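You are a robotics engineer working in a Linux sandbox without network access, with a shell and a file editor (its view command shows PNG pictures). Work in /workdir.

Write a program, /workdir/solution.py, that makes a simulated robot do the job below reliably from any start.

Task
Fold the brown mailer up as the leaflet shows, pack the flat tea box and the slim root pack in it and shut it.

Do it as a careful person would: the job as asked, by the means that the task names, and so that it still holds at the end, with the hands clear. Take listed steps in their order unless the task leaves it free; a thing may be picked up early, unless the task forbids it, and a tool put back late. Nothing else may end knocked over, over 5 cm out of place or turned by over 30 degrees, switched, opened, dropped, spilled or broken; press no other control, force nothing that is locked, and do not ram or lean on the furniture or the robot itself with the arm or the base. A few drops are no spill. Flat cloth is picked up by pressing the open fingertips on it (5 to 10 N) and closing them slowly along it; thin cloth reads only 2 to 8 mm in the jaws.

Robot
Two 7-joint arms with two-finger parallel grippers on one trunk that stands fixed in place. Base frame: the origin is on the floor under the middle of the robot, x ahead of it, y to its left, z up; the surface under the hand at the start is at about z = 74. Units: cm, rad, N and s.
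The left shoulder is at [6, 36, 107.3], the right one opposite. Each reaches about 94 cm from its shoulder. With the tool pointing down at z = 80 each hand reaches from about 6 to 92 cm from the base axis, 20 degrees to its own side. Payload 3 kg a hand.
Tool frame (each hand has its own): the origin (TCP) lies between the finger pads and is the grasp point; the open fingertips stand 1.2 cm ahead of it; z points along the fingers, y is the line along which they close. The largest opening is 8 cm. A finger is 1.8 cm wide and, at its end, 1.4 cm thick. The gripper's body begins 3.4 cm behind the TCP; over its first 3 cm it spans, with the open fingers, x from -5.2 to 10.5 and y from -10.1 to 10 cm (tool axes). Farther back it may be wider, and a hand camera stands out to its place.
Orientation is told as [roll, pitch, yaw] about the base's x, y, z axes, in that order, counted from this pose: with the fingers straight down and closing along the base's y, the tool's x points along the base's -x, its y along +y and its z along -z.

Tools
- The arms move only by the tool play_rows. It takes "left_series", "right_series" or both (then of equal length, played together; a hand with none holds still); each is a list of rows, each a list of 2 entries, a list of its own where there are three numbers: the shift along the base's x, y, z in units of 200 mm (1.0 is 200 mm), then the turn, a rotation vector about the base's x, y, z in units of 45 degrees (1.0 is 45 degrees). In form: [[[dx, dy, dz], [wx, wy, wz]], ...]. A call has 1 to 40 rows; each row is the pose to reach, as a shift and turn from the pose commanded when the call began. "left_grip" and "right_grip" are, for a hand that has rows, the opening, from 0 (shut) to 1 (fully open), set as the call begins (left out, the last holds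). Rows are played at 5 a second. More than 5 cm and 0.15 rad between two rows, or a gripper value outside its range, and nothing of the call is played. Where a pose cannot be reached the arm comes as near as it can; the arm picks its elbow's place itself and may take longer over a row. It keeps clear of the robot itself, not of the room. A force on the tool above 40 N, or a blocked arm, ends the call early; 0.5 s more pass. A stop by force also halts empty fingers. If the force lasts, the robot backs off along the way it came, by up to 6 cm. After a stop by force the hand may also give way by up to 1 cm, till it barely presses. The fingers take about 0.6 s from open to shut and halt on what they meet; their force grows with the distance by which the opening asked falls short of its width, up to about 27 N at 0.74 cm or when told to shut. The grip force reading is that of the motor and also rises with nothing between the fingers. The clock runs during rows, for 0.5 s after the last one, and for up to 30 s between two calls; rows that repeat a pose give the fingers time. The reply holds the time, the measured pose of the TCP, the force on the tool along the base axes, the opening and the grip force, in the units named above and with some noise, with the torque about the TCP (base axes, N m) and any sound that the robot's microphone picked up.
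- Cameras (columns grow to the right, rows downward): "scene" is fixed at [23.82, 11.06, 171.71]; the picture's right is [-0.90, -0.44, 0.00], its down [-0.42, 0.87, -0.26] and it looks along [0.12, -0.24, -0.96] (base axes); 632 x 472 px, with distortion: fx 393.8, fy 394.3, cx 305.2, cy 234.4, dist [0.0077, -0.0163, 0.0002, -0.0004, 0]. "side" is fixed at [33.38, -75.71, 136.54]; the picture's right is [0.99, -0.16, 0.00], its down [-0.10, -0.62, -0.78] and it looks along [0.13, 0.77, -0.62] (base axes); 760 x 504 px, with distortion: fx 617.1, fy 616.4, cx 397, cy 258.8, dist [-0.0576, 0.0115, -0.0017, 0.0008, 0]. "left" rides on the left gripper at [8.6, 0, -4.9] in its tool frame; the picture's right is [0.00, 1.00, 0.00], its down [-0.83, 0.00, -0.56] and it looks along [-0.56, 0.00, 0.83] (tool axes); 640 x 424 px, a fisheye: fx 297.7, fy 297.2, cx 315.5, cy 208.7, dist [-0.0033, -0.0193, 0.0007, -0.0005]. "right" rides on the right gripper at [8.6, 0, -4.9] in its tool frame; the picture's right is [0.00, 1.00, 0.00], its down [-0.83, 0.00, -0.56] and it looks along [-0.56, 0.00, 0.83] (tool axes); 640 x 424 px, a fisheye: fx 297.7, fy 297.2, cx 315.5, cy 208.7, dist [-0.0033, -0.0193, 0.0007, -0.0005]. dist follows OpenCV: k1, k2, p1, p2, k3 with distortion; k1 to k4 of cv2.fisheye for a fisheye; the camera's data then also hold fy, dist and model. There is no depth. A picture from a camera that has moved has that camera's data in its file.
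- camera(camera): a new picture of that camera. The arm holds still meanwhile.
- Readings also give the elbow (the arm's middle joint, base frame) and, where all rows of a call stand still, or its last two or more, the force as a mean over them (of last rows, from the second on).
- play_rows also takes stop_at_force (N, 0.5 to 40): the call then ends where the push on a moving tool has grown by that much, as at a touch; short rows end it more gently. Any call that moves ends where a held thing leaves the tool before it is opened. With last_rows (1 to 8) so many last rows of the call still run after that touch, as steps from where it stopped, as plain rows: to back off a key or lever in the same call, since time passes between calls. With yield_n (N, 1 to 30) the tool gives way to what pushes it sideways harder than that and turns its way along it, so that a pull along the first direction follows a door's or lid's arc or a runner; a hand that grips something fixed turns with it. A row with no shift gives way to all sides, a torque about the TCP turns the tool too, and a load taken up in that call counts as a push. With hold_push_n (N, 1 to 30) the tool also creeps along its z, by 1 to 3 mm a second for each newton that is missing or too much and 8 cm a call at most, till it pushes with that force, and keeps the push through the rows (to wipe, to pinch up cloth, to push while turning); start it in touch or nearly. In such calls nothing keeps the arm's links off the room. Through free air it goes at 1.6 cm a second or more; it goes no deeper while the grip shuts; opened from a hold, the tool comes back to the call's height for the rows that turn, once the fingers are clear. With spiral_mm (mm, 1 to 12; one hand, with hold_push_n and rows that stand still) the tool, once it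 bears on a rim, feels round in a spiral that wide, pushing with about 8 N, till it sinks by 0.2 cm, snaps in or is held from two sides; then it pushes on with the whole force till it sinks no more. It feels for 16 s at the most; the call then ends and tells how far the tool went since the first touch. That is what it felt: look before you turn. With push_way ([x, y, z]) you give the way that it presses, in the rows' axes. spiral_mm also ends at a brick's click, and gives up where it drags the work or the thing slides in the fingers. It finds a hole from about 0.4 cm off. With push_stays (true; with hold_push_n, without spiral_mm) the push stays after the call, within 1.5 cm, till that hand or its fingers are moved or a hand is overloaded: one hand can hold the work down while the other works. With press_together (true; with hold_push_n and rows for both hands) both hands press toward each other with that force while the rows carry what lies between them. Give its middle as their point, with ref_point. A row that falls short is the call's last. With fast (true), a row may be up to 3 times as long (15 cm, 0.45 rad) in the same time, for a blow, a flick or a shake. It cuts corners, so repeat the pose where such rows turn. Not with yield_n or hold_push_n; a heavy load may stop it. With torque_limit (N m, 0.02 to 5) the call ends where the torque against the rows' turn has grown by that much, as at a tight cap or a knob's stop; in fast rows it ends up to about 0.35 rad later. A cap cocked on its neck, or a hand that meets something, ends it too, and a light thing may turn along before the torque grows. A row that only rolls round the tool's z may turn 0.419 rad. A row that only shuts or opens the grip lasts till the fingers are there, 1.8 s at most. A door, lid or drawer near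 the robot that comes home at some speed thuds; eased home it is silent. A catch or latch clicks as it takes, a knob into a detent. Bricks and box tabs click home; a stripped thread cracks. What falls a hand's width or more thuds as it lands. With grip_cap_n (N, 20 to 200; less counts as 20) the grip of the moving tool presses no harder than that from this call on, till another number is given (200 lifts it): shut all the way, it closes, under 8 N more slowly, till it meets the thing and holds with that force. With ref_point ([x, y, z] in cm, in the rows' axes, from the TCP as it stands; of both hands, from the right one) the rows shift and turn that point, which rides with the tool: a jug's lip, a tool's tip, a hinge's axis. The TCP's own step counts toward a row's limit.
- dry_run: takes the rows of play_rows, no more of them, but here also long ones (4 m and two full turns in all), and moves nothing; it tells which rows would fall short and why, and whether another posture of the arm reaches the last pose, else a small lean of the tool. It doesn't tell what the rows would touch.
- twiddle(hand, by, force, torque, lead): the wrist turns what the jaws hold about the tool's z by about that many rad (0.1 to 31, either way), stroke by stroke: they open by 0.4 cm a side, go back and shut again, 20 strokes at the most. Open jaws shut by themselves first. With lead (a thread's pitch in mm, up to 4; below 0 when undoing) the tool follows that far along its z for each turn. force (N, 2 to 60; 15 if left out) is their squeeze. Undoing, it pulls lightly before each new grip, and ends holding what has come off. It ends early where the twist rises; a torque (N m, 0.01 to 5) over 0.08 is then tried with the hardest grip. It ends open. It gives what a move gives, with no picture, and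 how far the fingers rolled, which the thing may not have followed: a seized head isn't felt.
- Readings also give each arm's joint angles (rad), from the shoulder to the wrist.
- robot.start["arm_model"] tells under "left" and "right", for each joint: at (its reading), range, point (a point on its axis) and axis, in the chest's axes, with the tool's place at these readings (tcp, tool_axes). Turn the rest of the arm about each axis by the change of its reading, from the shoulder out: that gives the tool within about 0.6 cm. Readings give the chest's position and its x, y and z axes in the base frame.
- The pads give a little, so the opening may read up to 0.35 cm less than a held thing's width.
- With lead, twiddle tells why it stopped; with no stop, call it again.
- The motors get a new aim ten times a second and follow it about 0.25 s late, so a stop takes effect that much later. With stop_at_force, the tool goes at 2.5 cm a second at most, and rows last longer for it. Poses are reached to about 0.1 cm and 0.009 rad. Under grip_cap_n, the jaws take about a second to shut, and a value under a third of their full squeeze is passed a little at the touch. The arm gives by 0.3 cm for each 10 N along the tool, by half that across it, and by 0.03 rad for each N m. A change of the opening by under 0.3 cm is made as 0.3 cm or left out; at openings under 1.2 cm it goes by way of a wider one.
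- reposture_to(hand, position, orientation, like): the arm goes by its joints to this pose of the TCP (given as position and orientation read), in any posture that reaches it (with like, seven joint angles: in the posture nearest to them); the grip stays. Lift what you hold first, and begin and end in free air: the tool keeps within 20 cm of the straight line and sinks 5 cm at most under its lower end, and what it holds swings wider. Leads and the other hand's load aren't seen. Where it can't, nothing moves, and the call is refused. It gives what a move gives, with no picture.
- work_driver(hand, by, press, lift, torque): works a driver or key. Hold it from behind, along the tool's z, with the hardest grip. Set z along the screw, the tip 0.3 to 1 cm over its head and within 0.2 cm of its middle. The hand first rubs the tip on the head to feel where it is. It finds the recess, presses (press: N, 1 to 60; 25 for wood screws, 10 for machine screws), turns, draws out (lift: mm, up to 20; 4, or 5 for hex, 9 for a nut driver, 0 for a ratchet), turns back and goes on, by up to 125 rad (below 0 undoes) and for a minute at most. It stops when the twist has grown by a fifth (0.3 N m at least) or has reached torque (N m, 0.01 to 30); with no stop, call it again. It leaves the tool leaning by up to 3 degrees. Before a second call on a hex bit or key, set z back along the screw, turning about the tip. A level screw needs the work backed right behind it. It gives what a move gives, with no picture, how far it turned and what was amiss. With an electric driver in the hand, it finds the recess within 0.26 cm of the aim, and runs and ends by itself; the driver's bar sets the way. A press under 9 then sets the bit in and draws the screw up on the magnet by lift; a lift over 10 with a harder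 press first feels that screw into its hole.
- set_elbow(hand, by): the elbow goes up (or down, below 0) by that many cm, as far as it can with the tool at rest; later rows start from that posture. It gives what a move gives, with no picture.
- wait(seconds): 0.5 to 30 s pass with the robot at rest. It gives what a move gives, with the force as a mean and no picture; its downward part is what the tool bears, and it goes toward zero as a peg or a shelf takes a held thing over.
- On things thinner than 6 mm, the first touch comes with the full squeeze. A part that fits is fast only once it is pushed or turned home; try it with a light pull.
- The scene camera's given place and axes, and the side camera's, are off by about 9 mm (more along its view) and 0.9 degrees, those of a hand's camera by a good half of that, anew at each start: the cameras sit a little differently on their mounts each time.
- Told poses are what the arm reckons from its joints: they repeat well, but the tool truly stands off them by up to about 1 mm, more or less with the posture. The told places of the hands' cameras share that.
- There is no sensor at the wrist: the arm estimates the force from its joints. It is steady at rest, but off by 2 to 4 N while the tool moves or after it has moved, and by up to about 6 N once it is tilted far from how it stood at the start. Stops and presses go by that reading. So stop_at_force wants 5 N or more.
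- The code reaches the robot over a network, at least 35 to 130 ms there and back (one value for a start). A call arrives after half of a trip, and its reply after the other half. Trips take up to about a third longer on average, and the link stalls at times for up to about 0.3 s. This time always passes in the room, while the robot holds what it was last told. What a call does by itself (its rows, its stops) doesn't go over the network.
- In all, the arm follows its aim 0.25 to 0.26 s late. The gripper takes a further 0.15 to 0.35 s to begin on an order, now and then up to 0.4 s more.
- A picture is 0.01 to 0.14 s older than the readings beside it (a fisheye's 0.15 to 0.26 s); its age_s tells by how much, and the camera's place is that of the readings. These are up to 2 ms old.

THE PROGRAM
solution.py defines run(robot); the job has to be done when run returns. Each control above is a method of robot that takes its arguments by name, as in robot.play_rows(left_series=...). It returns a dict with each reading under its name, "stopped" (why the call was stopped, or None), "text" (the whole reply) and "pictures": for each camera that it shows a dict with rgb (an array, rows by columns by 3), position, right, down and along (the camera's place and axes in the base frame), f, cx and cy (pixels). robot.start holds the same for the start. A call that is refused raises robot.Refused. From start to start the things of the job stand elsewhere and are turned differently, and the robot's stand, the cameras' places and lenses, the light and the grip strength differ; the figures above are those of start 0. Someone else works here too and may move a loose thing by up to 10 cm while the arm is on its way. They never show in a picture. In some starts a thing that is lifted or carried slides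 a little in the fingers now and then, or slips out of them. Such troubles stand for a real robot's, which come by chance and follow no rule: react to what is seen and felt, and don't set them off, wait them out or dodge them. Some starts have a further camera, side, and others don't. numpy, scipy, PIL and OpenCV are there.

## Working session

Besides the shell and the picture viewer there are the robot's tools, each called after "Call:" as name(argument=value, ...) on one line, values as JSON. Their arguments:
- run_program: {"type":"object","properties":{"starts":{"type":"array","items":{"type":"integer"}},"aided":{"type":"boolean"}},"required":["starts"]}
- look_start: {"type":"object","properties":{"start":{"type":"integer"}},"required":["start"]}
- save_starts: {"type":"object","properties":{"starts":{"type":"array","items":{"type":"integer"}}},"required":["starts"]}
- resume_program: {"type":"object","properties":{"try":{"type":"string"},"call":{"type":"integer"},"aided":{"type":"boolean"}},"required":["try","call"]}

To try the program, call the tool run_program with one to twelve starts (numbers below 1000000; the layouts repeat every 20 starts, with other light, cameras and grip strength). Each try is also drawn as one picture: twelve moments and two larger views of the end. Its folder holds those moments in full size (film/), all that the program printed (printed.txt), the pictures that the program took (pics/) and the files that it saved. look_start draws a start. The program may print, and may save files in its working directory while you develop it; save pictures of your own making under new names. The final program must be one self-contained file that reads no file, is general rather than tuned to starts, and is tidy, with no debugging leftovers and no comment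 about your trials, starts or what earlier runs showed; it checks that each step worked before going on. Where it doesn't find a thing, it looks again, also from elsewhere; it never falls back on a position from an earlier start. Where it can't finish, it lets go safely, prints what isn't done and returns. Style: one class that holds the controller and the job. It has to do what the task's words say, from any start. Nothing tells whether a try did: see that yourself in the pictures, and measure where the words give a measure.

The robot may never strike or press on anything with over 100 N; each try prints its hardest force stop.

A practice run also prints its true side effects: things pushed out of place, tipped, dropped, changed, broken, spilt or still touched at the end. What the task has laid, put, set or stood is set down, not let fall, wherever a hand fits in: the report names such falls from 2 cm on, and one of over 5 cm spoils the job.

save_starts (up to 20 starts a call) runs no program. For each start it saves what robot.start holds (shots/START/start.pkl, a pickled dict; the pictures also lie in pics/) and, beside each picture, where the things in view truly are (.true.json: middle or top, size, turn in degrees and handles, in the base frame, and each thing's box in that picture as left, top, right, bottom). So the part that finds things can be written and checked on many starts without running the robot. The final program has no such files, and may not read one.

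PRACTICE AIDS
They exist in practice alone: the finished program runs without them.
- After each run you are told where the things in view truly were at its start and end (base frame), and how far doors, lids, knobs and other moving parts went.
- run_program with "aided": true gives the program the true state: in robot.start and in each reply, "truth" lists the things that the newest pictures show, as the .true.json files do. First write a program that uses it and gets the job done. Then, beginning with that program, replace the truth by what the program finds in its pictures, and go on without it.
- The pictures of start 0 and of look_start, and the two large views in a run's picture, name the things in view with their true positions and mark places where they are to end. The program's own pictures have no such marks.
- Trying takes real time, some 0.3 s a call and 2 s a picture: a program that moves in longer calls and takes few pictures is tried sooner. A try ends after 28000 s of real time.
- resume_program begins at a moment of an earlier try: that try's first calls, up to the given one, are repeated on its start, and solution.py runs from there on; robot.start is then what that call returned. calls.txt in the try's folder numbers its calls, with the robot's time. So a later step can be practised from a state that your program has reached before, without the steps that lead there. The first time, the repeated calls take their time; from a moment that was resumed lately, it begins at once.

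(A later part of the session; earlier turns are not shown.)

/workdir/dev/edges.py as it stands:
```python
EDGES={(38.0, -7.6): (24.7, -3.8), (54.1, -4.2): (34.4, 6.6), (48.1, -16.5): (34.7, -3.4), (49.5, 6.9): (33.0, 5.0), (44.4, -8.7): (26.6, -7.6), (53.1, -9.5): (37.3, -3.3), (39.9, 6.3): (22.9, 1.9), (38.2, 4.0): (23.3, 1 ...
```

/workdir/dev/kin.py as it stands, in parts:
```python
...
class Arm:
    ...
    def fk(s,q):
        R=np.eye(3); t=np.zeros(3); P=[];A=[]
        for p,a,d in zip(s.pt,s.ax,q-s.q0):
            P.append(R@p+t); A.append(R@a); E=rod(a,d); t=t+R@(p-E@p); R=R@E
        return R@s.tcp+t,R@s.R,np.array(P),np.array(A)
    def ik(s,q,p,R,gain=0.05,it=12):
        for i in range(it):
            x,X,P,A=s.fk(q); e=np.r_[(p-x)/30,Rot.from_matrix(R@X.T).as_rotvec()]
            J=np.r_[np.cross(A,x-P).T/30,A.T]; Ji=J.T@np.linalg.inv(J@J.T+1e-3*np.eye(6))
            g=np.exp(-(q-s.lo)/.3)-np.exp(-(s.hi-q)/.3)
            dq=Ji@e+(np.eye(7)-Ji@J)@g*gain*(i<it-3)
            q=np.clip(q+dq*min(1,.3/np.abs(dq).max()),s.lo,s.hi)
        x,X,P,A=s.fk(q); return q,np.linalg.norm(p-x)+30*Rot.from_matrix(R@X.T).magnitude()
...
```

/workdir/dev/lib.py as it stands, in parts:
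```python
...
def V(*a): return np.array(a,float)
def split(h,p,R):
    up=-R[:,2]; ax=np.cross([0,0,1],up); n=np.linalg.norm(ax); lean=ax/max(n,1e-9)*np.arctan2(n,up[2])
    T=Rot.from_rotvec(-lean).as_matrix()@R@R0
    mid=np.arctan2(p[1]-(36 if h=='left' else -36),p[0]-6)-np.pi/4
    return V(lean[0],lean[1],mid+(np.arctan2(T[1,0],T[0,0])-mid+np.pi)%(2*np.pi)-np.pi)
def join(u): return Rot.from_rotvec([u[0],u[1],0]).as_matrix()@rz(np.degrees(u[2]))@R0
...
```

```bash
cd /workdir && cat > dev/k2.py <<'E'
from kin import *
log=pickle.load(open('runs/027_start5/iklog.pkl','rb'))
from lib import split,join
for h in ('left','right'):
    a=Arm(h); rows=[]
    for A,B in zip(log,log[1:]):
        (p0,R0_),q=A[h]; (p1,R1),q1=B[h]; q=V(*q); q1=V(*q1); qs=q
        u0,u1=split(h,p0,R0_),split(h,p1,R1)
        for u in np.linspace(0,1,9)[1:]: q,e=a.ik(q,p0+(p1-p0)*u,join(u0+(u1-u0)*u),gain=0,it=5)
        x,X,P,Ax=a.fk(q1); J=np.r_[np.cross(Ax,x-P).T/30,Ax.T]; n=np.linalg.svd(J)[2][-1]; n*=np.sign(n[0]-n[2])
        rows.append((q1,n@(q1-q),n@(a.q0-q1),n@((a.lo+a.hi)/2-q1),np.linalg.norm(x-p1),P[3,2]))
    for r in rows[:26 if h=='left' else 0]: print(r[0],'drift %.3f home %.2f mid %.2f err %.2f elb %.0f'%r[1:])
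    D=np.array([r[1:4] for r in rows]); print(h,np.corrcoef(D.T)[0],D[:,0].std())
E
python3 dev/k2.py
```

```text
[ 0.4  -0.07  0.15  2.35  0.01  0.86  0.55] drift -0.005 home 0.00 mid -0.25 err 0.14 elb 139
[ 0.38 -0.14  0.07  2.48  0.18  0.73  0.19] drift -0.001 home 0.01 mid -0.31 err 0.09 elb 140
[ 0.38 -0.18 -0.04  2.58  0.4   0.66 -0.22] drift -0.003 home 0.03 mid -0.34 err 0.09 elb 140
[ 0.39 -0.19 -0.18  2.62  0.61  0.66 -0.65] drift -0.001 home 0.01 mid -0.36 err 0.03 elb 140
[ 0.37 -0.17 -0.31  2.62  0.78  0.74 -1.06] drift -0.005 home -0.08 mid -0.41 err 0.09 elb 140
[ 0.36 -0.18 -0.27  2.62  0.65  0.77 -0.9 ] drift -0.000 home -0.04 mid -0.38 err 0.09 elb 140
[ 0.34 -0.2  -0.24  2.61  0.53  0.81 -0.76] drift -0.001 home -0.01 mid -0.37 err 0.09 elb 140
[ 0.33 -0.2  -0.2   2.58  0.42  0.88 -0.63] drift -0.001 home -0.00 mid -0.36 err 0.10 elb 140
[ 0.33 -0.2  -0.17  2.56  0.34  0.95 -0.52] drift -0.002 home -0.01 mid -0.35 err 0.05 elb 140
[ 0.33 -0.2  -0.17  2.56  0.34  0.95 -0.52] drift 0.001 home -0.01 mid -0.35 err 0.08 elb 140
[ 0.35 -0.16 -0.17  2.5   0.26  0.92 -0.8 ] drift -0.004 home -0.03 mid -0.35 err 0.18 elb 140
[ 0.37 -0.12 -0.17  2.44  0.17  0.89 -1.07] drift -0.004 home -0.06 mid -0.35 err 0.04 elb 140
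[ 0.38 -0.07 -0.17  2.38  0.09  0.87 -1.35] drift -0.005 home -0.11 mid -0.36 err 0.08 elb 139
[ 0.39 -0.02 -0.16  2.31 -0.01  0.86 -1.62] drift -0.005 home -0.17 mid -0.37 err 0.08 elb 139
[ 0.38 -0.02 -0.17  2.28  0.16  1.08 -1.66] drift -0.006 home -0.17 mid -0.37 err 0.10 elb 139
[ 0.36  0.   -0.18  2.25  0.28  1.3  -1.66] drift -0.004 home -0.20 mid -0.39 err 0.12 elb 139
[ 0.34  0.05 -0.19  2.23  0.38  1.5  -1.64] drift -0.005 home -0.26 mid -0.41 err 0.04 elb 138
[ 0.32  0.1  -0.2   2.24  0.46  1.68 -1.62] drift -0.004 home -0.33 mid -0.43 err 0.11 elb 138
[ 0.32 -0.04 -0.2   2.35  0.44  1.5  -1.59] drift -0.004 home -0.13 mid -0.34 err 0.09 elb 139
[ 0.31 -0.18 -0.19  2.47  0.43  1.31 -1.58] drift -0.004 home 0.08 mid -0.24 err 0.04 elb 140
[ 0.34 -0.32 -0.22  2.59  0.41  1.11 -1.56] drift 0.066 home 0.22 mid -0.20 err 0.10 elb 140
[ 0.32 -0.44 -0.2   2.71  0.41  0.9  -1.56] drift 0.000 home 0.43 mid -0.09 err 0.11 elb 139
[ 0.32 -0.44 -0.2   2.71  0.41  0.9  -1.56] drift -0.001 home 0.43 mid -0.09 err 0.07 elb 139
[ 0.28 -0.41 -0.05  2.69  0.38  0.87 -1.13] drift 0.003 home 0.43 mid -0.08 err 0.07 elb 140
[ 0.23 -0.38  0.09  2.65  0.32  0.84 -0.69] drift 0.000 home 0.44 mid -0.06 err 0.16 elb 140
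[ 0.18 -0.33  0.23  2.6   0.23  0.85 -0.24] drift 0.004 home 0.43 mid -0.04 err 0.07 elb 140
left [1.   0.3  0.13] 0.010807185665238944
right [1.   0.18 0.23] 0.005988396006517637
```

```bash
cd /workdir && ls && ls dev && ls tries 2>/dev/null | tail
```

```text
dev
mk.sh
pics
runs
shots
solution.py
start0
v
c1.py
chain.py
e1.py
e10.py
e11.py
e12.py
e2.py
e3.py
e4.py
e5.py
e6.py
e7.py
e8.py
e9.py
edge0.py
edges.py
geo.py
k1.py
k2.py
kin.py
lib.py
model.py
```

```bash
cd /workdir && cat dev/lib.py && cat dev/model.py && cat mk.sh
```

```text
import numpy as np, pickle, math
from scipy.spatial.transform import Rotation as Rot, Slerp
np.set_printoptions(precision=2,suppress=True,linewidth=200)
R0=np.diag([-1.,1,-1])
def rx(a): return Rot.from_euler('x',a,degrees=True).as_matrix()
def ry(a): return Rot.from_euler('y',a,degrees=True).as_matrix()
def rz(a): return Rot.from_euler('z',a,degrees=True).as_matrix()
def V(*a): return np.array(a,float)
def split(h,p,R):
    up=-R[:,2]; ax=np.cross([0,0,1],up); n=np.linalg.norm(ax); lean=ax/max(n,1e-9)*np.arctan2(n,up[2])
    T=Rot.from_rotvec(-lean).as_matrix()@R@R0
    mid=np.arctan2(p[1]-(36 if h=='left' else -36),p[0]-6)-np.pi/4
    return V(lean[0],lean[1],mid+(np.arctan2(T[1,0],T[0,0])-mid+np.pi)%(2*np.pi)-np.pi)
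def join(u): return Rot.from_rotvec([u[0],u[1],0]).as_matrix()@rz(np.degrees(u[2]))@R0
def back(q,s): return (q[0]-s*q[1][:,2],q[1])
class Dev:
    def __init__(s,robot):
        s.r=robot; s.s=robot.start; s.cmd={}; s.T={}
        for h in ('left','right'): s.sync(h)
        s.upd()
    def upd(s):
        for t in s.s.get('truth') or []: s.T[t['name'].replace('brown mailer ','')]=t
    def pose(s,h):
        return V(*s.s[h+'_position']), Rot.from_euler('xyz',s.s[h+'_orientation']).as_matrix()@R0
    def sync(s,h): s.cmd[h]=s.pose(h)
    def F(s,h): return V(*s.s[h+'_contact_force'])
    def extra(s):
        return [l for l in s.s['text'].split('\n') if not l.startswith(('left_','right_','chest','t:','left joints','right joints'))]
    def path(s,paths,grips={},v=3.0,w=0.145,hold=0,**kw):
        n=max(len(p) for p in paths.values())
        P={h:[s.cmd[h]]+list(p)+[p[-1]]*(n-len(p)) for h,p in paths.items()}
        out={h:[] for h in P}
        for i in range(n):
            k=1; U={}
            for h in P:
                (a,A),(b,B)=P[h][i],P[h][i+1]
                U[h]=split(h,a,A),split(h,b,B)
                if Rot.from_matrix(B@A.T).magnitude()<0.5: U[h][1][2]=U[h][0][2]+(U[h][1][2]-U[h][0][2]+np.pi)%(2*np.pi)-np.pi
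                du=U[h][1]-U[h][0]
                k=max(k,math.ceil(np.linalg.norm(b-a)/v-1e-6),math.ceil((np.linalg.norm(du[:2])+abs(du[2]))/w-1e-6))
            for h in P:
                (a,A),(b,B)=P[h][i],P[h][i+1]
                for j in range(1,k+1): out[h].append((a+(b-a)*j/k,join(U[h][0]+(U[h][1]-U[h][0])*j/k)))
        for h in out: out[h]+=[out[h][-1]]*hold
        N=len(out[h])
        for i in range(0,N,24):
            a=dict(kw)
            for h in out:
                p0,A=s.cmd[h]
                a[h+'_series']=[[((p-p0)/20).tolist(),(Rot.from_matrix(B@A.T).as_rotvec()/(np.pi/4)).tolist()] for p,B in out[h][i:i+24]]
                if h in grips: a[h+'_grip']=grips[h]/8
            s.s=s.r.play_rows(**a)
            for h in out: s.cmd[h]=out[h][i:i+24][-1]
            e=s.extra()
            e=[l[:110] for l in e if 'as much as was asked' not in l and 'stops so far' not in l]
            if e: print('   >>',s.s['t'],e)
            if s.s['stopped'] or 'hold_push_n' in kw:
                for h in out: s.sync(h)
                if s.s['stopped']: return False
            else:
                for h in out:
                    d=np.linalg.norm(s.pose(h)[0]-s.cmd[h][0])
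                    if d>1.6: print('   short',h,round(d,2)); s.sync(h); return False
        return True
    def go(s,h,p=None,R=None,grip=None,d=None,**kw):
        p=s.cmd[h][0] if p is None else p
        if d is not None: p=p+d
        R=s.cmd[h][1] if R is None else R
        return s.path({h:[(p,R)]},{} if grip is None else {h:grip},**kw)
    def look(s,c='scene'):
        s.s={**s.s,**s.r.camera(camera=c)}; s.upd(); return s.s['pictures'][c]
    def angles(s,tag='',cams=('scene',)):
        seen={}
        for c in cams:
            s.look(c)
            for t in s.s.get('truth') or []: seen[t['name'].replace('brown mailer ','')]=t
        m=seen.get('brown mailer',{})
        ab=lambda k:''.join(w[0] for w in k.split()).upper()
        print(tag,'t',s.s['t'],m.get('centre'),m.get('yaw'),'tilt',m.get('tilt'),' '.join(f"{ab(k)}={t['now']:.0f}" for k,t in sorted(seen.items()) if abs(t.get('now',0))>0.9))
    def frame(s):
        m=s.T['brown mailer']; s.M=rz(m['yaw']); s.o=V(m['centre'][0],m['centre'][1],74)
    def W(s,*p): return s.o+s.M@V(*p)
    def L(s,p): return s.M.T@(p-s.o)
    FLAT={'back wall':(0,7.5),'front wall':(0,-7.5),'left back ear':(-9.49,7.35),'right back ear':(9.49,7.35),'left front ear':(-9.49,-7.35),'right front ear':(9.49,-7.35),'left inner wall':(-16.99,0),'right inner wall':(16.99,0),'left lid wing':(-8.75,14.82),'right lid wing':(8.75,14.82),'left outer wall':(-10.7,0),'right outer wall':(10.7,0),'lid':(0,14.84),'tuck flap':(0,21.79),'brown mailer':(0,0),'left wall top':(-13.89,0),'right wall top':(13.89,0)}
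    def fitflat(s):
        ks=[k for k in s.FLAT if k in s.T]
        A=np.array([s.FLAT[k] for k in ks]); B=np.array([s.T[k]['centre'][:2] for k in ks])
        a=A-A.mean(0); b=B-B.mean(0)
        yaw=np.degrees(np.arctan2((a[:,0]*b[:,1]-a[:,1]*b[:,0]).sum(),(a*b).sum()))
        s.M=rz(yaw); s.o=V(*(B.mean(0)-s.M[:2,:2]@A.mean(0)),74)
        print('fit',s.o,round(yaw,2),len(ks))
    def O(s,cam,tx=0,ty=0):
        """tool pointing down, camera toward direction cam (deg in mailer frame), then tilted about mailer X, Y"""
        return s.M@rx(tx)@ry(ty)@rz(cam+180)@R0
    def ang(s,tag,cams=('right',),h=None):
        seen={}
        for c in cams:
            s.look(c)
            for t in s.s.get('truth') or []: seen[t['name'].replace('brown mailer ','')]=t
        m=seen.get('brown mailer')
        ab=lambda k:''.join(w[0] for w in k.split()).upper()
        print(tag,'' if m is None else f"{s.L(V(*m['centre']))} y{m['yaw']:.0f} t{m['tilt']}",' '.join(f"{ab(k)}={t['now']:.0f}" for k,t in sorted(seen.items()) if abs(t.get('now',0))>1.4),'' if h is None else f"F{np.round(s.M.T@s.F(h))}")
def resumed(robot):
    st=robot.wait(seconds=0.5); robot.start={**robot.start,**st}
    return Dev(robot)
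import numpy as np, cv2
from scipy.spatial.transform import Rotation as Rot
from lib import rx,ry,rz,V,R0
EAR=[(0,.3),(4.0,.3),(4.3,.7),(4.3,4.0),(1.9,5.45),(0,5.45)]
WING=[(0,.1),(1.3,.5),(3,1.8),(4.8,4.0),(4.8,6.5),(0,8.35)]
def panels(a):
    """a: dict of angles f,b,l,t, and per side (R,L): fe,be,o,p,i,w. returns name->(origin,u(out),v(along),outline)"""
    g=lambda k:np.radians(a.get(k,0)); X,Y,Z=np.eye(3); P={}
    rect=lambda L,w,w2=None:[(0,-w),(L,-(w2 or w)),(L,w2 or w),(0,w)]
    def turn(u,n,t): return u*np.cos(t)+n*np.sin(t),n*np.cos(t)-u*np.sin(t)
    P['floor']=(V(0,-4.66,.15),Y,X,rect(9.32,7.84))
    uf,nf=turn(-Y,Z,g('f')); of=V(0,-4.66,.15); P['FW']=(of,uf,X,rect(5.68,7.48))
    ub,nb=turn(Y,Z,g('b')); ob=V(0,4.66,.15); P['BW']=(ob,ub,X,rect(5.68,7.48))
    ul,nl=turn(ub,nb,g('l')); ol=ob+5.68*ub; P['lid']=(ol,ul,X,rect(8.97,6.7))
    ut,nt=turn(ul,nl,g('t')); P['tuck']=(ol+8.97*ul,ut,X,[(0,-6.3),(3.8,-6.3),(5,-5),(5,5),(3.8,6.3),(0,6.3)])
    for s,k in ((1,'R'),(-1,'L')):
        P['fe'+k]=(of+s*7.48*X,turn(s*X,nf,g('fe'+k))[0],uf,EAR)
        P['be'+k]=(ob+s*7.48*X,turn(s*X,nb,g('be'+k))[0],ub,EAR)
        P['w'+k]=(ol+s*6.7*X,turn(s*X,nl,g('w'+k))[0],ul,WING)
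        o,u,n=V(s*7.84,0,.15),s*X,Z
        for q,L,w,w2 in (('o',5.69,4.8,4.8),('p',.69,4.4,4.4),('i',5.58,4.4,4.1)):
            u,n=turn(u,n,g(q+k)); P[q+k]=(o,u,Y,rect(L,w,w2)); o=o+L*u
    return P
def samples(p,step=0.3):
    o,u,v,ol=p; ol=np.array(ol,float); pts=[]
    for a,b in zip(ol,np.roll(ol,-1,0)): pts+=list(np.linspace(a,b,int(np.linalg.norm(b-a)/step)+2))
    for x in np.arange(0,ol[:,0].max(),.4):
        for y in np.arange(ol[:,1].min(),ol[:,1].max(),.4):
            if cv2.pointPolygonTest(ol.astype(np.float32),(x,y),False)>0: pts.append((x,y))
    pts=np.array(pts); return o+pts[:,:1]*u+pts[:,1:]*v
def boxes(g):
    B={}
    for s,k in ((1,'+'),(-1,'-')):
        y=lambda a,b:sorted((s*(g/2+a),s*(g/2+b)))
        B['tip'+k]=((-.9,.9),y(0,1.4),(-.8,1.22)); B['sh'+k]=((-1,1),y(1.0,2.0),(-2,-.8)); B['rt'+k]=((-1.05,1.05),y(1.2,2.6),(-3.4,-2))
    B['palm']=((-1.9,1.9),(-9,9),(-4.3,-3.4)); B['body']=((-2.1,2.1),(-10.1,10.1),(-12,-4.2)); B['flange']=((-3.15,3.15),(-3.15,3.15),(-11,-8))
    B['box']=((-5.2,-2),(-1.8,1.8),(-9.2,-4.5)); B['cam']=((7.6,10.2),(-1.8,1.8),(-8.5,-4.9)); B['cam2']=((9,11.2),(-1.8,1.8),(-8.5,-6.3)); B['brk']=((3,8),(-.7,.7),(-10,-7.3))
    B['wrist']=((-4.2,4.2),(-4.2,4.2),(-29,-11))
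    return {k:np.array(v,float) for k,v in B.items()}
def sdf(b,q):
    d=np.abs(q-b.mean(1))-(b[:,1]-b[:,0])/2
    return np.linalg.norm(np.maximum(d,0),axis=1)+np.minimum(d.max(1),0)
def bpts(b,step=1.0):
    ax=[np.linspace(lo,hi,int((hi-lo)/step)+2) for lo,hi in b]; G=np.stack(np.meshgrid(*ax,indexing='ij'),-1)
    m=np.ones(G.shape[:3],bool); m[1:-1,1:-1,1:-1]=False; return G[m]
def check(tag,a,hands,T=None,lim=0.4,ignore=()):
    """hands: name->(p,R,g) in the box frame"""
    S={k:samples(p) for k,p in panels(a).items()}
    if T is not None: S={k:T(v) for k,v in S.items()}
    out=[]
    for h,(p,R,g) in hands.items():
        B=boxes(g); low=min(((bpts(b,50)@R.T+p)[:,2].min(),k) for k,b in B.items())
        out.append(f'{h}:low {low[0]:.1f}{low[1]}')
        for n,s in S.items():
            q=(s-p)@R; d=min((sdf(b,q).min()-.15,k) for k,b in B.items() if not (h+n in ignore and k[:3]=='tip'))
            if d[0]<lim: out.append(f'{h}.{d[1]}~{n} {d[0]:.1f}')
    if len(hands)==2:
        (p,R,g),(p2,R2,g2)=hands.values()
        d=min((sdf(b2,(bpts(b)@R.T+p-p2)@R2).min(),k,k2) for k,b in boxes(g).items() for k2,b2 in boxes(g2).items())
        out.append(f'| gap {d[0]:.1f} {d[1]}/{d[2]}')
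    print(tag,' '.join(out))
def O(cam,tx=0,ty=0): return rx(tx)@ry(ty)@rz(cam+180)@R0
#!/bin/bash
cat "$@" > /workdir/solution.py
```

View /workdir/start0/pics/000_scene.png

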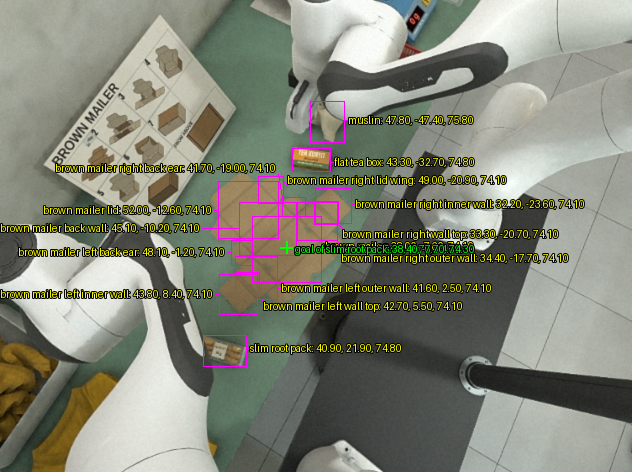

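```bash
cd /workdir && cat dev/e7.py && cat dev/chain.py && cat dev/e10.py && cat dev/kin.py && ls runs | tail -40
```

```text
def run(robot):
    d=Dev(robot); d.fitflat(); W=d.W; O=d.O
    key=tuple(d.T['brown mailer']['centre'][:2]); ex,eyaw=EDGES[key]; full=key==(37.9,-2.7)
    Mg=rz(eyaw-90); e0=V(ex,0,74); og=e0+Mg[:,0]*((d.o-e0)@Mg[:,0])+Mg[:,1]*7.3
    d.path({'left':[(W(-10.7,0,12),O(180))],'right':[(W(25,0,22),O(-90))]},{'left':6.4,'right':0})
    d.go('left',W(-10.7,0,2.2))
    d.go('left',d=V(0,0,-2),stop_at_force=6,v=0.3)
    d.go('left',hold=3,hold_push_n=12)
    z=d.cmd['left'][0][2]-74
    d.o,d.M=og,Mg
    d.go('left',W(-10.7,0,z),O(180),v=0.8,w=0.04,hold_push_n=12)
    d.go('left',d=V(0,0,3)); d.go('left',W(-12,5,18),O(135))
    d.T={}; d.look('left'); d.look('right'); print('goal',og,eyaw-90); d.fitflat()
    d.path({'left':[(W(-3,3,12),O(90,-33)),(W(0,2.3,2.5),O(90,-33))]})
    d.go('left',d=V(0,0,-3),stop_at_force=8,v=0.3)
    d.go('left',hold=6,hold_push_n=25,push_way=[0,0,-1],push_stays=True)
    Rr=O(-90,33)
    def tip(y,z): return (W(2.8,y,z)+Rr[:,0]*0.9-Rr[:,2]*1.22,Rr)
    def tip(y,z): return (W(2.8,y,z)-Rr[:,0]*(-0.9)-Rr[:,2]*1.22,Rr)
    def arc(a,r): return tip(-4.66-r*np.cos(np.radians(a)),0.15+r*np.sin(np.radians(a)))
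    def rep(tag):
        q=d.L(d.pose('right')[0]-tip(0,0)[0]+d.o); y=-q[1]-4.66; z=q[2]-0.15
        d.T.pop('front wall',0); d.look('right')
        print(tag,'finger r %.2f a %.1f'%(np.hypot(y,z),np.degrees(np.arctan2(z,y))),'FW',d.T.get('front wall',{}).get('now'),d.M.T@d.F('right'),d.L(V(*d.T['brown mailer']['centre'])),d.T['brown mailer']['tilt'])
    d.path({'right':[tip(-11.5,8),tip(-11.5,-1.2),tip(-9.8,-1.2)]},v=2)
    rr=lambda a: np.interp(a,[-15,0,25,60],[5.3,5.1,4.9,4.3])
    d.path({'right':[arc(a,rr(a)) for a in np.linspace(-15,90,18)]},hold=3); rep('90')
    d.path({'right':[arc(a,rr(a)) for a in np.linspace(90,140,8)]},hold=3); robot.wait(seconds=5); rep('140')
    d.path({'right':[arc(a,rr(a)) for a in np.linspace(140,50,8)]},hold=3); rep('rest')
    if not full: return
    for b in (60,35,10):
        d.path({'right':[arc(50,8.5),arc(100,8.5)]})
        Rr=O(-90,15)
        def arc2(a,r): p,R=arc(a,r); return p-R[:,0]*1.8,R
        d.path({'right':[arc2(100,8),arc2(95,4.8)]+[arc2(a,4.8) for a in np.linspace(95,b,8)]},hold=3); robot.wait(seconds=5); rep('rev')
        d.path({'right':[arc2(a,4.8) for a in np.linspace(b,95,8)]+[arc2(100,8.5)]},hold=3); rep('rest')
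    d.go('right',d=V(0,0,10)); d.go('right',V(45,-22,92),rz(0)@R0)
    d.go('left',d=V(0,0,12)); d.go('left',V(45,12,92),rx(-56)@rz(-90)@R0)
    for yaw,g in ((0,0),(90,4)):
        d.go('right',V(45,-14,92),rz(yaw)@R0,grip=g,hold=4); d.look('left')
        print('pose',d.pose('right'))
    d.go('left',V(45,30,105),R0)
    for a in (45,55,65):
        d.go('right',V(58,-18,84),rx(a)@rz(-90)@R0,grip=0)
        d.go('right',V(58,-18,73),stop_at_force=5,v=0.4)
        p,Rm=d.pose('right'); print(a,'h',round(p[2]-74,2),'down in tool',-Rm[2],d.s['right_joint angles'])
        d.go('right',d=V(0,0,6))
def chain(al,lift,f,b,l,t,lr=0,ll=0,rf=3.0,rt=3.0,xr=-2.5,xl=1.5):
    e=lambda a:V(0,np.cos(np.radians(a)),np.sin(np.radians(a)))
    hf=V(0,-4.66,.15+lift) if al>=0 else V(0,4.66,.15+lift)-9.32*e(al)
    ht=hf+9.32*e(al)+5.68*e(al+b)+8.97*e(al+b+l)
    pf,pt=180-f+al,al+b+l+t
    o=lambda cam,tx,ty:rx(tx)@ry(ty)@rz(cam+180)@R0
    return (hf+rf*e(pf)+V(xr,0,0),o(180,pf-90,-lr)),(ht+rt*e(pt)+V(xl,0,0),o(0,pt-90,ll)),hf
def run(robot):
    d=resumed(robot); W=d.W; O=d.O
    d.M=rz(-90.03); d.o=V(46.82,-8.9,74)+d.M@V(0.2,0.28,0)
    def C(*w,**k):
        r,l,_=chain(*w,**k); return (W(*r[0]),d.M@r[1]),(W(*l[0]),d.M@l[1])
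    d.path({'left':[(W(0,6,14),O(90,-20)),(W(-6,0,16),O(180))],'right':[(W(3,-10,12),O(-90,20)),(V(45,-36,100),R0)]},{'right':8})
    r,_=C(0,0,79,0,0,0)
    d.path({'left':[back(r,8),r]},{'left':4}); d.go('left',grip=0,hold=4)
    d.path({'left':[C(10,4,70,0,0,0)[0]]})
    d.M=rz(180); d.o=V(48.5,-1,74)
    r,l=C(20,8,55,0,0,0)
    d.path({'left':[C(10,5,60,0,0,0)[0],r]})
    d.path({'right':[back(l,7)]}); d.ang('offer',('scene','right')); tk=d.L(V(*d.T['tuck flap']['centre'])); print(tk)
    al=np.degrees(np.arctan2(tk[2]-8.15,tk[1]+4.66))
    last=(al,8,35+al,0,0,0,0,0); r,l=C(*last)
    d.path({'right':[back(l,6),l]}); d.go('right',grip=0,hold=4); print(d.s['left_width'],d.s['right_width'])
    def to(*ws,wait=0):
        nonlocal last
        P=[]
        for w in ws:
            n=int(np.abs(V(*w)-V(*last)).max()/6)+1
            P+=[C(*x) for x in np.linspace(last,w,n+1)[1:]]; last=w
        d.path({'left':[p[0] for p in P],'right':[p[1] for p in P]},hold=2)
        if wait: d.s={**d.s,**robot.wait(seconds=wait)}
        d.ang(last[:6],('scene','side'),h='right')
    to((28,8,55,-2,-5,-22,0,0),(38,8,62,-8,-28,-20,0,0),(42,6,66,-9,-75,45,0,0),wait=2)
    to((15,1,70,-5,-25,60,0,0),(0,0,70,8,-13,72,10,5))
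    to((-65,0,45,77,-20,78,30,10),wait=2)
    to((0,0,70,45,-30,60,15,10))
    to((0,0,70,70,-60,70,20,10))
    to((0,0,70,100,-80,60,25,20))
    to((0,0,70,146,-105,45,25,20),wait=5)
    to((0,0,70,75,-80,80,25,15),(0,0,70,65,-90,132,25,5),wait=4)
    to((0,0,70,82,-60,70,0,0))
import numpy as np, pickle
from scipy.spatial.transform import Rotation as Rot
from lib import rx,ry,rz,V,R0
S=pickle.load(open('/workdir/shots/5/start.pkl','rb'))
def rod(a,t):
    K=np.array([[0,-a[2],a[1]],[a[2],0,-a[0]],[-a[1],a[0],0]]); return np.eye(3)+np.sin(t)*K+(1-np.cos(t))*K@K
class Arm:
    def __init__(s,h):
        m=S['arm_model'][h]; c=V(*S['chest position'])
        s.q0=V(*m['at']); s.lo,s.hi=np.array(m['range']).T
        s.pt=np.array(m['point'])+c; s.ax=np.array(m['axis'],float); s.ax/=np.linalg.norm(s.ax,axis=1)[:,None]
        s.tcp=V(*m['tcp'])+c; s.R=np.array(m['tool_axes']).T
    def fk(s,q):
        R=np.eye(3); t=np.zeros(3); P=[];A=[]
        for p,a,d in zip(s.pt,s.ax,q-s.q0):
            P.append(R@p+t); A.append(R@a); E=rod(a,d); t=t+R@(p-E@p); R=R@E
        return R@s.tcp+t,R@s.R,np.array(P),np.array(A)
    def ik(s,q,p,R,gain=0.05,it=12):
        for i in range(it):
            x,X,P,A=s.fk(q); e=np.r_[(p-x)/30,Rot.from_matrix(R@X.T).as_rotvec()]
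            J=np.r_[np.cross(A,x-P).T/30,A.T]; Ji=J.T@np.linalg.inv(J@J.T+1e-3*np.eye(6))
            g=np.exp(-(q-s.lo)/.3)-np.exp(-(s.hi-q)/.3)
            dq=Ji@e+(np.eye(7)-Ji@J)@g*gain*(i<it-3)
            q=np.clip(q+dq*min(1,.3/np.abs(dq).max()),s.lo,s.hi)
        x,X,P,A=s.fk(q); return q,np.linalg.norm(p-x)+30*Rot.from_matrix(R@X.T).magnitude()
    def margin(s,q): return np.minimum(q-s.lo,s.hi-q)
002_start7
003_start7
004_start14
005_start15
006_start16
007_start16
008_start16
009_start16
010_start16
011_start16
012_start16
013_start16
014_start16
015_start16
016_start0
016_start11
016_start15
016_start16
016_start5
017_start5
018_start5
019_start5
020_start5
021_start5
022_start5
023_start5
024_start5
025_start5
026_start5
027_start5
```

```bash
cd /workdir && python3 -c "
import json
t=json.load(open('shots/5/pics/000_scene.true.json'))
print(json.dumps(t)[:7000])
"; ls v | head -100; cat dev/geo.py dev/edge0.py
```

```text
{"time_s": 0.0, "things": [{"name": "brown mailer", "centre": [53.1, -9.5, 74.1], "size": [15.6, 9.3, 0.3], "yaw": -103.0, "tilt": 0, "foot_top_z": [74.0, 74.3], "box": [291, 230, 362, 312]}, {"name": "flat tea box", "centre": [56.3, -37.3, 74.8], "size": [10.0, 5.0, 1.7], "yaw": 169.0, "tilt": 0, "foot_top_z": [74.0, 75.7]}, {"name": "brown mailer inside", "top": [53.5, -9.6, 74.3], "size": [11.2, 6.6], "yaw": -103.0}, {"name": "slim root pack", "centre": [55.3, 18.7, 74.8], "size": [12.0, 4.6, 1.7], "yaw": -57.0, "tilt": 0, "foot_top_z": [74.0, 75.7], "box": [249, 160, 280, 186]}, {"name": "brown mailer left inner wall", "centre": [56.9, 7.0, 74.1], "handles": [[57.4, 9.0, 74.1]], "moves": "turns", "axis": [0.97, -0.23, 0.0], "pivot": [56.3, 4.3, 74.1], "now": -0.0, "shut_open": [90.0, 0.0], "box": [270, 187, 314, 224]}, {"name": "brown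 mailer left wall top", "centre": [56.2, 4.0, 74.1], "moves": "turns", "axis": [0.97, -0.23, 0.0], "pivot": [56.1, 3.6, 74.1], "now": -0.0, "shut_open": [90.0, 0.0], "box": [280, 207, 315, 226]}, {"name": "brown mailer right inner wall", "centre": [49.2, -26.1, 74.1], "handles": [[48.8, -28.1, 74.1]], "moves": "turns", "axis": [-0.97, 0.23, 0.0], "pivot": [49.9, -23.4, 74.1], "now": -0.0, "shut_open": [90.0, 0.0], "box": [353, 324, 382, 350]}, {"name": "brown mailer right wall top", "centre": [49.9, -23.1, 74.1], "moves": "turns", "axis": [-0.97, 0.23, 0.0], "pivot": [50.0, -22.7, 74.1], "now": -0.0, "shut_open": [90.0, 0.0], "box": [351, 322, 364, 330]}, {"name": "brown mailer right outer wall", "centre": [50.7, -20.0, 74.1], "moves": "turns", "axis": [-0.97, 0.23, 0.0], "pivot": [51.3, -17.2, 74.1], "now": -0.0, "shut_open": [90.0, 0.0], "box": [323, 293, 363, 329]}, {"name": "brown mailer left outer wall", "centre": [55.5, 0.9, 74.1], "moves": "turns", "axis": [0.97, -0.23, 0.0], "pivot": [54.8, -1.9, 74.1], "now": -0.0, "shut_open": [90.0, 0.0], "box": [279, 208, 328, 249]}, {"name": "brown mailer right back ear", "centre": [58.1, -20.4, 74.1], "handles": [[57.4, -21.8, 74.1]], "moves": "turns", "axis": [-0.97, 0.23, 0.0], "pivot": [58.8, -18.5, 74.1], "now": 0.0, "shut_open": [90.0, 0.0], "box": [362, 280, 386, 301]}, {"name": "brown mailer left front ear", "centre": [48.1, 1.4, 74.1], "handles": [[48.7, 2.7, 74.1]], "moves": "turns", "axis": [0.97, -0.23, 0.0], "pivot": [47.4, -0.5, 74.1], "now": -0.0, "shut_open": [90.0, 0.0], "box": [267, 235, 291, 261]}, {"name": "brown mailer left back ear", "centre": [62.4, -1.9, 74.1], "handles": [[62.3, -0.4, 74.1]], "moves": "turns", "axis": [0.97, -0.23, 0.0], "pivot": [62.1, -3.9, 74.1], "now": 0.0, "shut_open": [90.0, 0.0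], "box": [323, 208, 350, 231]}, {"name": "brown mailer right front ear", "centre": [43.8, -17.1, 74.1], "handles": [[43.8, -18.6, 74.1]], "moves": "turns", "axis": [-0.97, 0.23, 0.0], "pivot": [44.0, -15.1, 74.1], "now": -0.0, "shut_open": [90.0, 0.0], "box": [301, 312, 328, 331]}, {"name": "brown mailer right lid wing", "centre": [65.5, -21.4, 74.1], "handles": [[66.0, -23.5, 74.1]], "moves": "turns", "axis": [-0.97, 0.23, 0.0], "pivot": [65.9, -19.4, 74.1], "now": 0.0, "shut_open": [90.0, 0.0], "box": [383, 259, 418, 287]}, {"name": "brown mailer left lid wing", "centre": [69.5, -4.3, 74.1], "handles": [[70.8, -2.6, 74.1]], "moves": "turns", "axis": [0.97, -0.23, 0.0], "pivot": [68.9, -6.3, 74.1], "now": 0.0, "shut_open": [90.0, 0.0], "box": [352, 193, 384, 223]}]}
a.png
b.png
sc0.png
sc1.png
sc2.png
sc3.png
import numpy as np, cv2, json, pickle
from PIL import Image
def project(cam, P):
    P=np.asarray(P,float); d=P-np.array(cam['position'])
    x=d@np.array(cam['right']); y=d@np.array(cam['down']); z=d@np.array(cam['along'])
    k=cam.get('dist',[0]*5)
    if cam.get('model')=='fisheye':
        r=np.hypot(x,y)+1e-12; th=np.arctan2(r,z); t2=th*th
        td=th*(1+t2*(k[0]+t2*(k[1]+t2*(k[2]+t2*k[3]))))
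        a=x/r*td; b=y/r*td
    else:
        a0=x/z;b0=y/z;r2=a0*a0+b0*b0
        g=1+r2*(k[0]+r2*(k[1]+r2*k[4]))
        a=a0*g+2*k[2]*a0*b0+k[3]*(r2+2*a0*a0); b=b0*g+k[2]*(r2+2*b0*b0)+2*k[3]*a0*b0
    return np.stack([cam['f']*a+cam['cx'],cam.get('fy',cam['f'])*b+cam['cy']],-1)
def rectify(cam,o,ex,ey,xr,yr,res):
    xs=np.arange(xr[0],xr[1],res); ys=np.arange(yr[1],yr[0],-res)
    X,Y=np.meshgrid(xs,ys)
    P=np.array(o)+X[...,None]*np.array(ex)+Y[...,None]*np.array(ey)
    uv=project(cam,P).astype(np.float32)
    return cv2.remap(cam['rgb'],uv[...,0],uv[...,1],cv2.INTER_CUBIC)
def loadpic(p):
    c=json.load(open(p[:-4]+'.json')); c['rgb']=np.array(Image.open(p).convert('RGB')); return c
def truth(n):
    T={}
    for c in ['scene','side','left','right']:
        try:
            for t in json.load(open(f'/workdir/shots/{n}/pics/000_{c}.true.json'))['things']: T[t['name']]=t
        except Exception as e: pass
    return T
import sys; sys.path.insert(0,'dev')
from geo import *
out={}
for n in range(20):
    s=pickle.load(open(f'shots/{n}/start.pkl','rb')); T=truth(n); m=T['brown mailer']
    im=rectify(s['pictures']['scene'],[0,0,74],[0,1,0],[1,0,0],(-50,50),(10,50),0.25).astype(float)+3
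    g=cv2.GaussianBlur(np.log(im[...,1])-0.5*np.log(im[...,0]*im[...,2]),(0,0),1)
    G=g>0.1
    P=np.array([(-50+j*.25,50-np.nonzero(G[:,j])[0].max()*.25) for j in range(G.shape[1]) if G[:,j].sum()>8])
    best=None; rng=np.random.default_rng(0)
    for i in range(500):
        a,b=P[rng.choice(len(P),2,False)]; k=(b[1]-a[1])/(b[0]-a[0]); 
        if abs(k)>0.3: continue
        inl=abs(P[:,1]-a[1]-k*(P[:,0]-a[0]))<0.3
        if best is None or inl.sum()>best.sum(): best=inl
    k,c=np.polyfit(*P[best].T,1); yaw=-np.degrees(np.arctan(k))
    a=np.radians(yaw); f=lambda p:np.round([np.cos(a)*(p[0]-c)+np.sin(a)*p[1],-np.sin(a)*(p[0]-m['centre'][0])+np.cos(a)*(p[1]-m['centre'][1])])
    print(n,round(c,1),round(yaw,1),'mailer',f(m['centre']),round(m['yaw']+90-yaw),*[(k[:6],f(T[k]['centre']).tolist()) for k in ('flat tea box','slim root pack','muslin','leaflet','folded yellow t-shirt') if k in T])
    out[tuple(m['centre'][:2])]=(round(float(c),1),round(float(yaw),1))
open('dev/edges.py','w').write('EDGES='+repr(out)+'\n')
```

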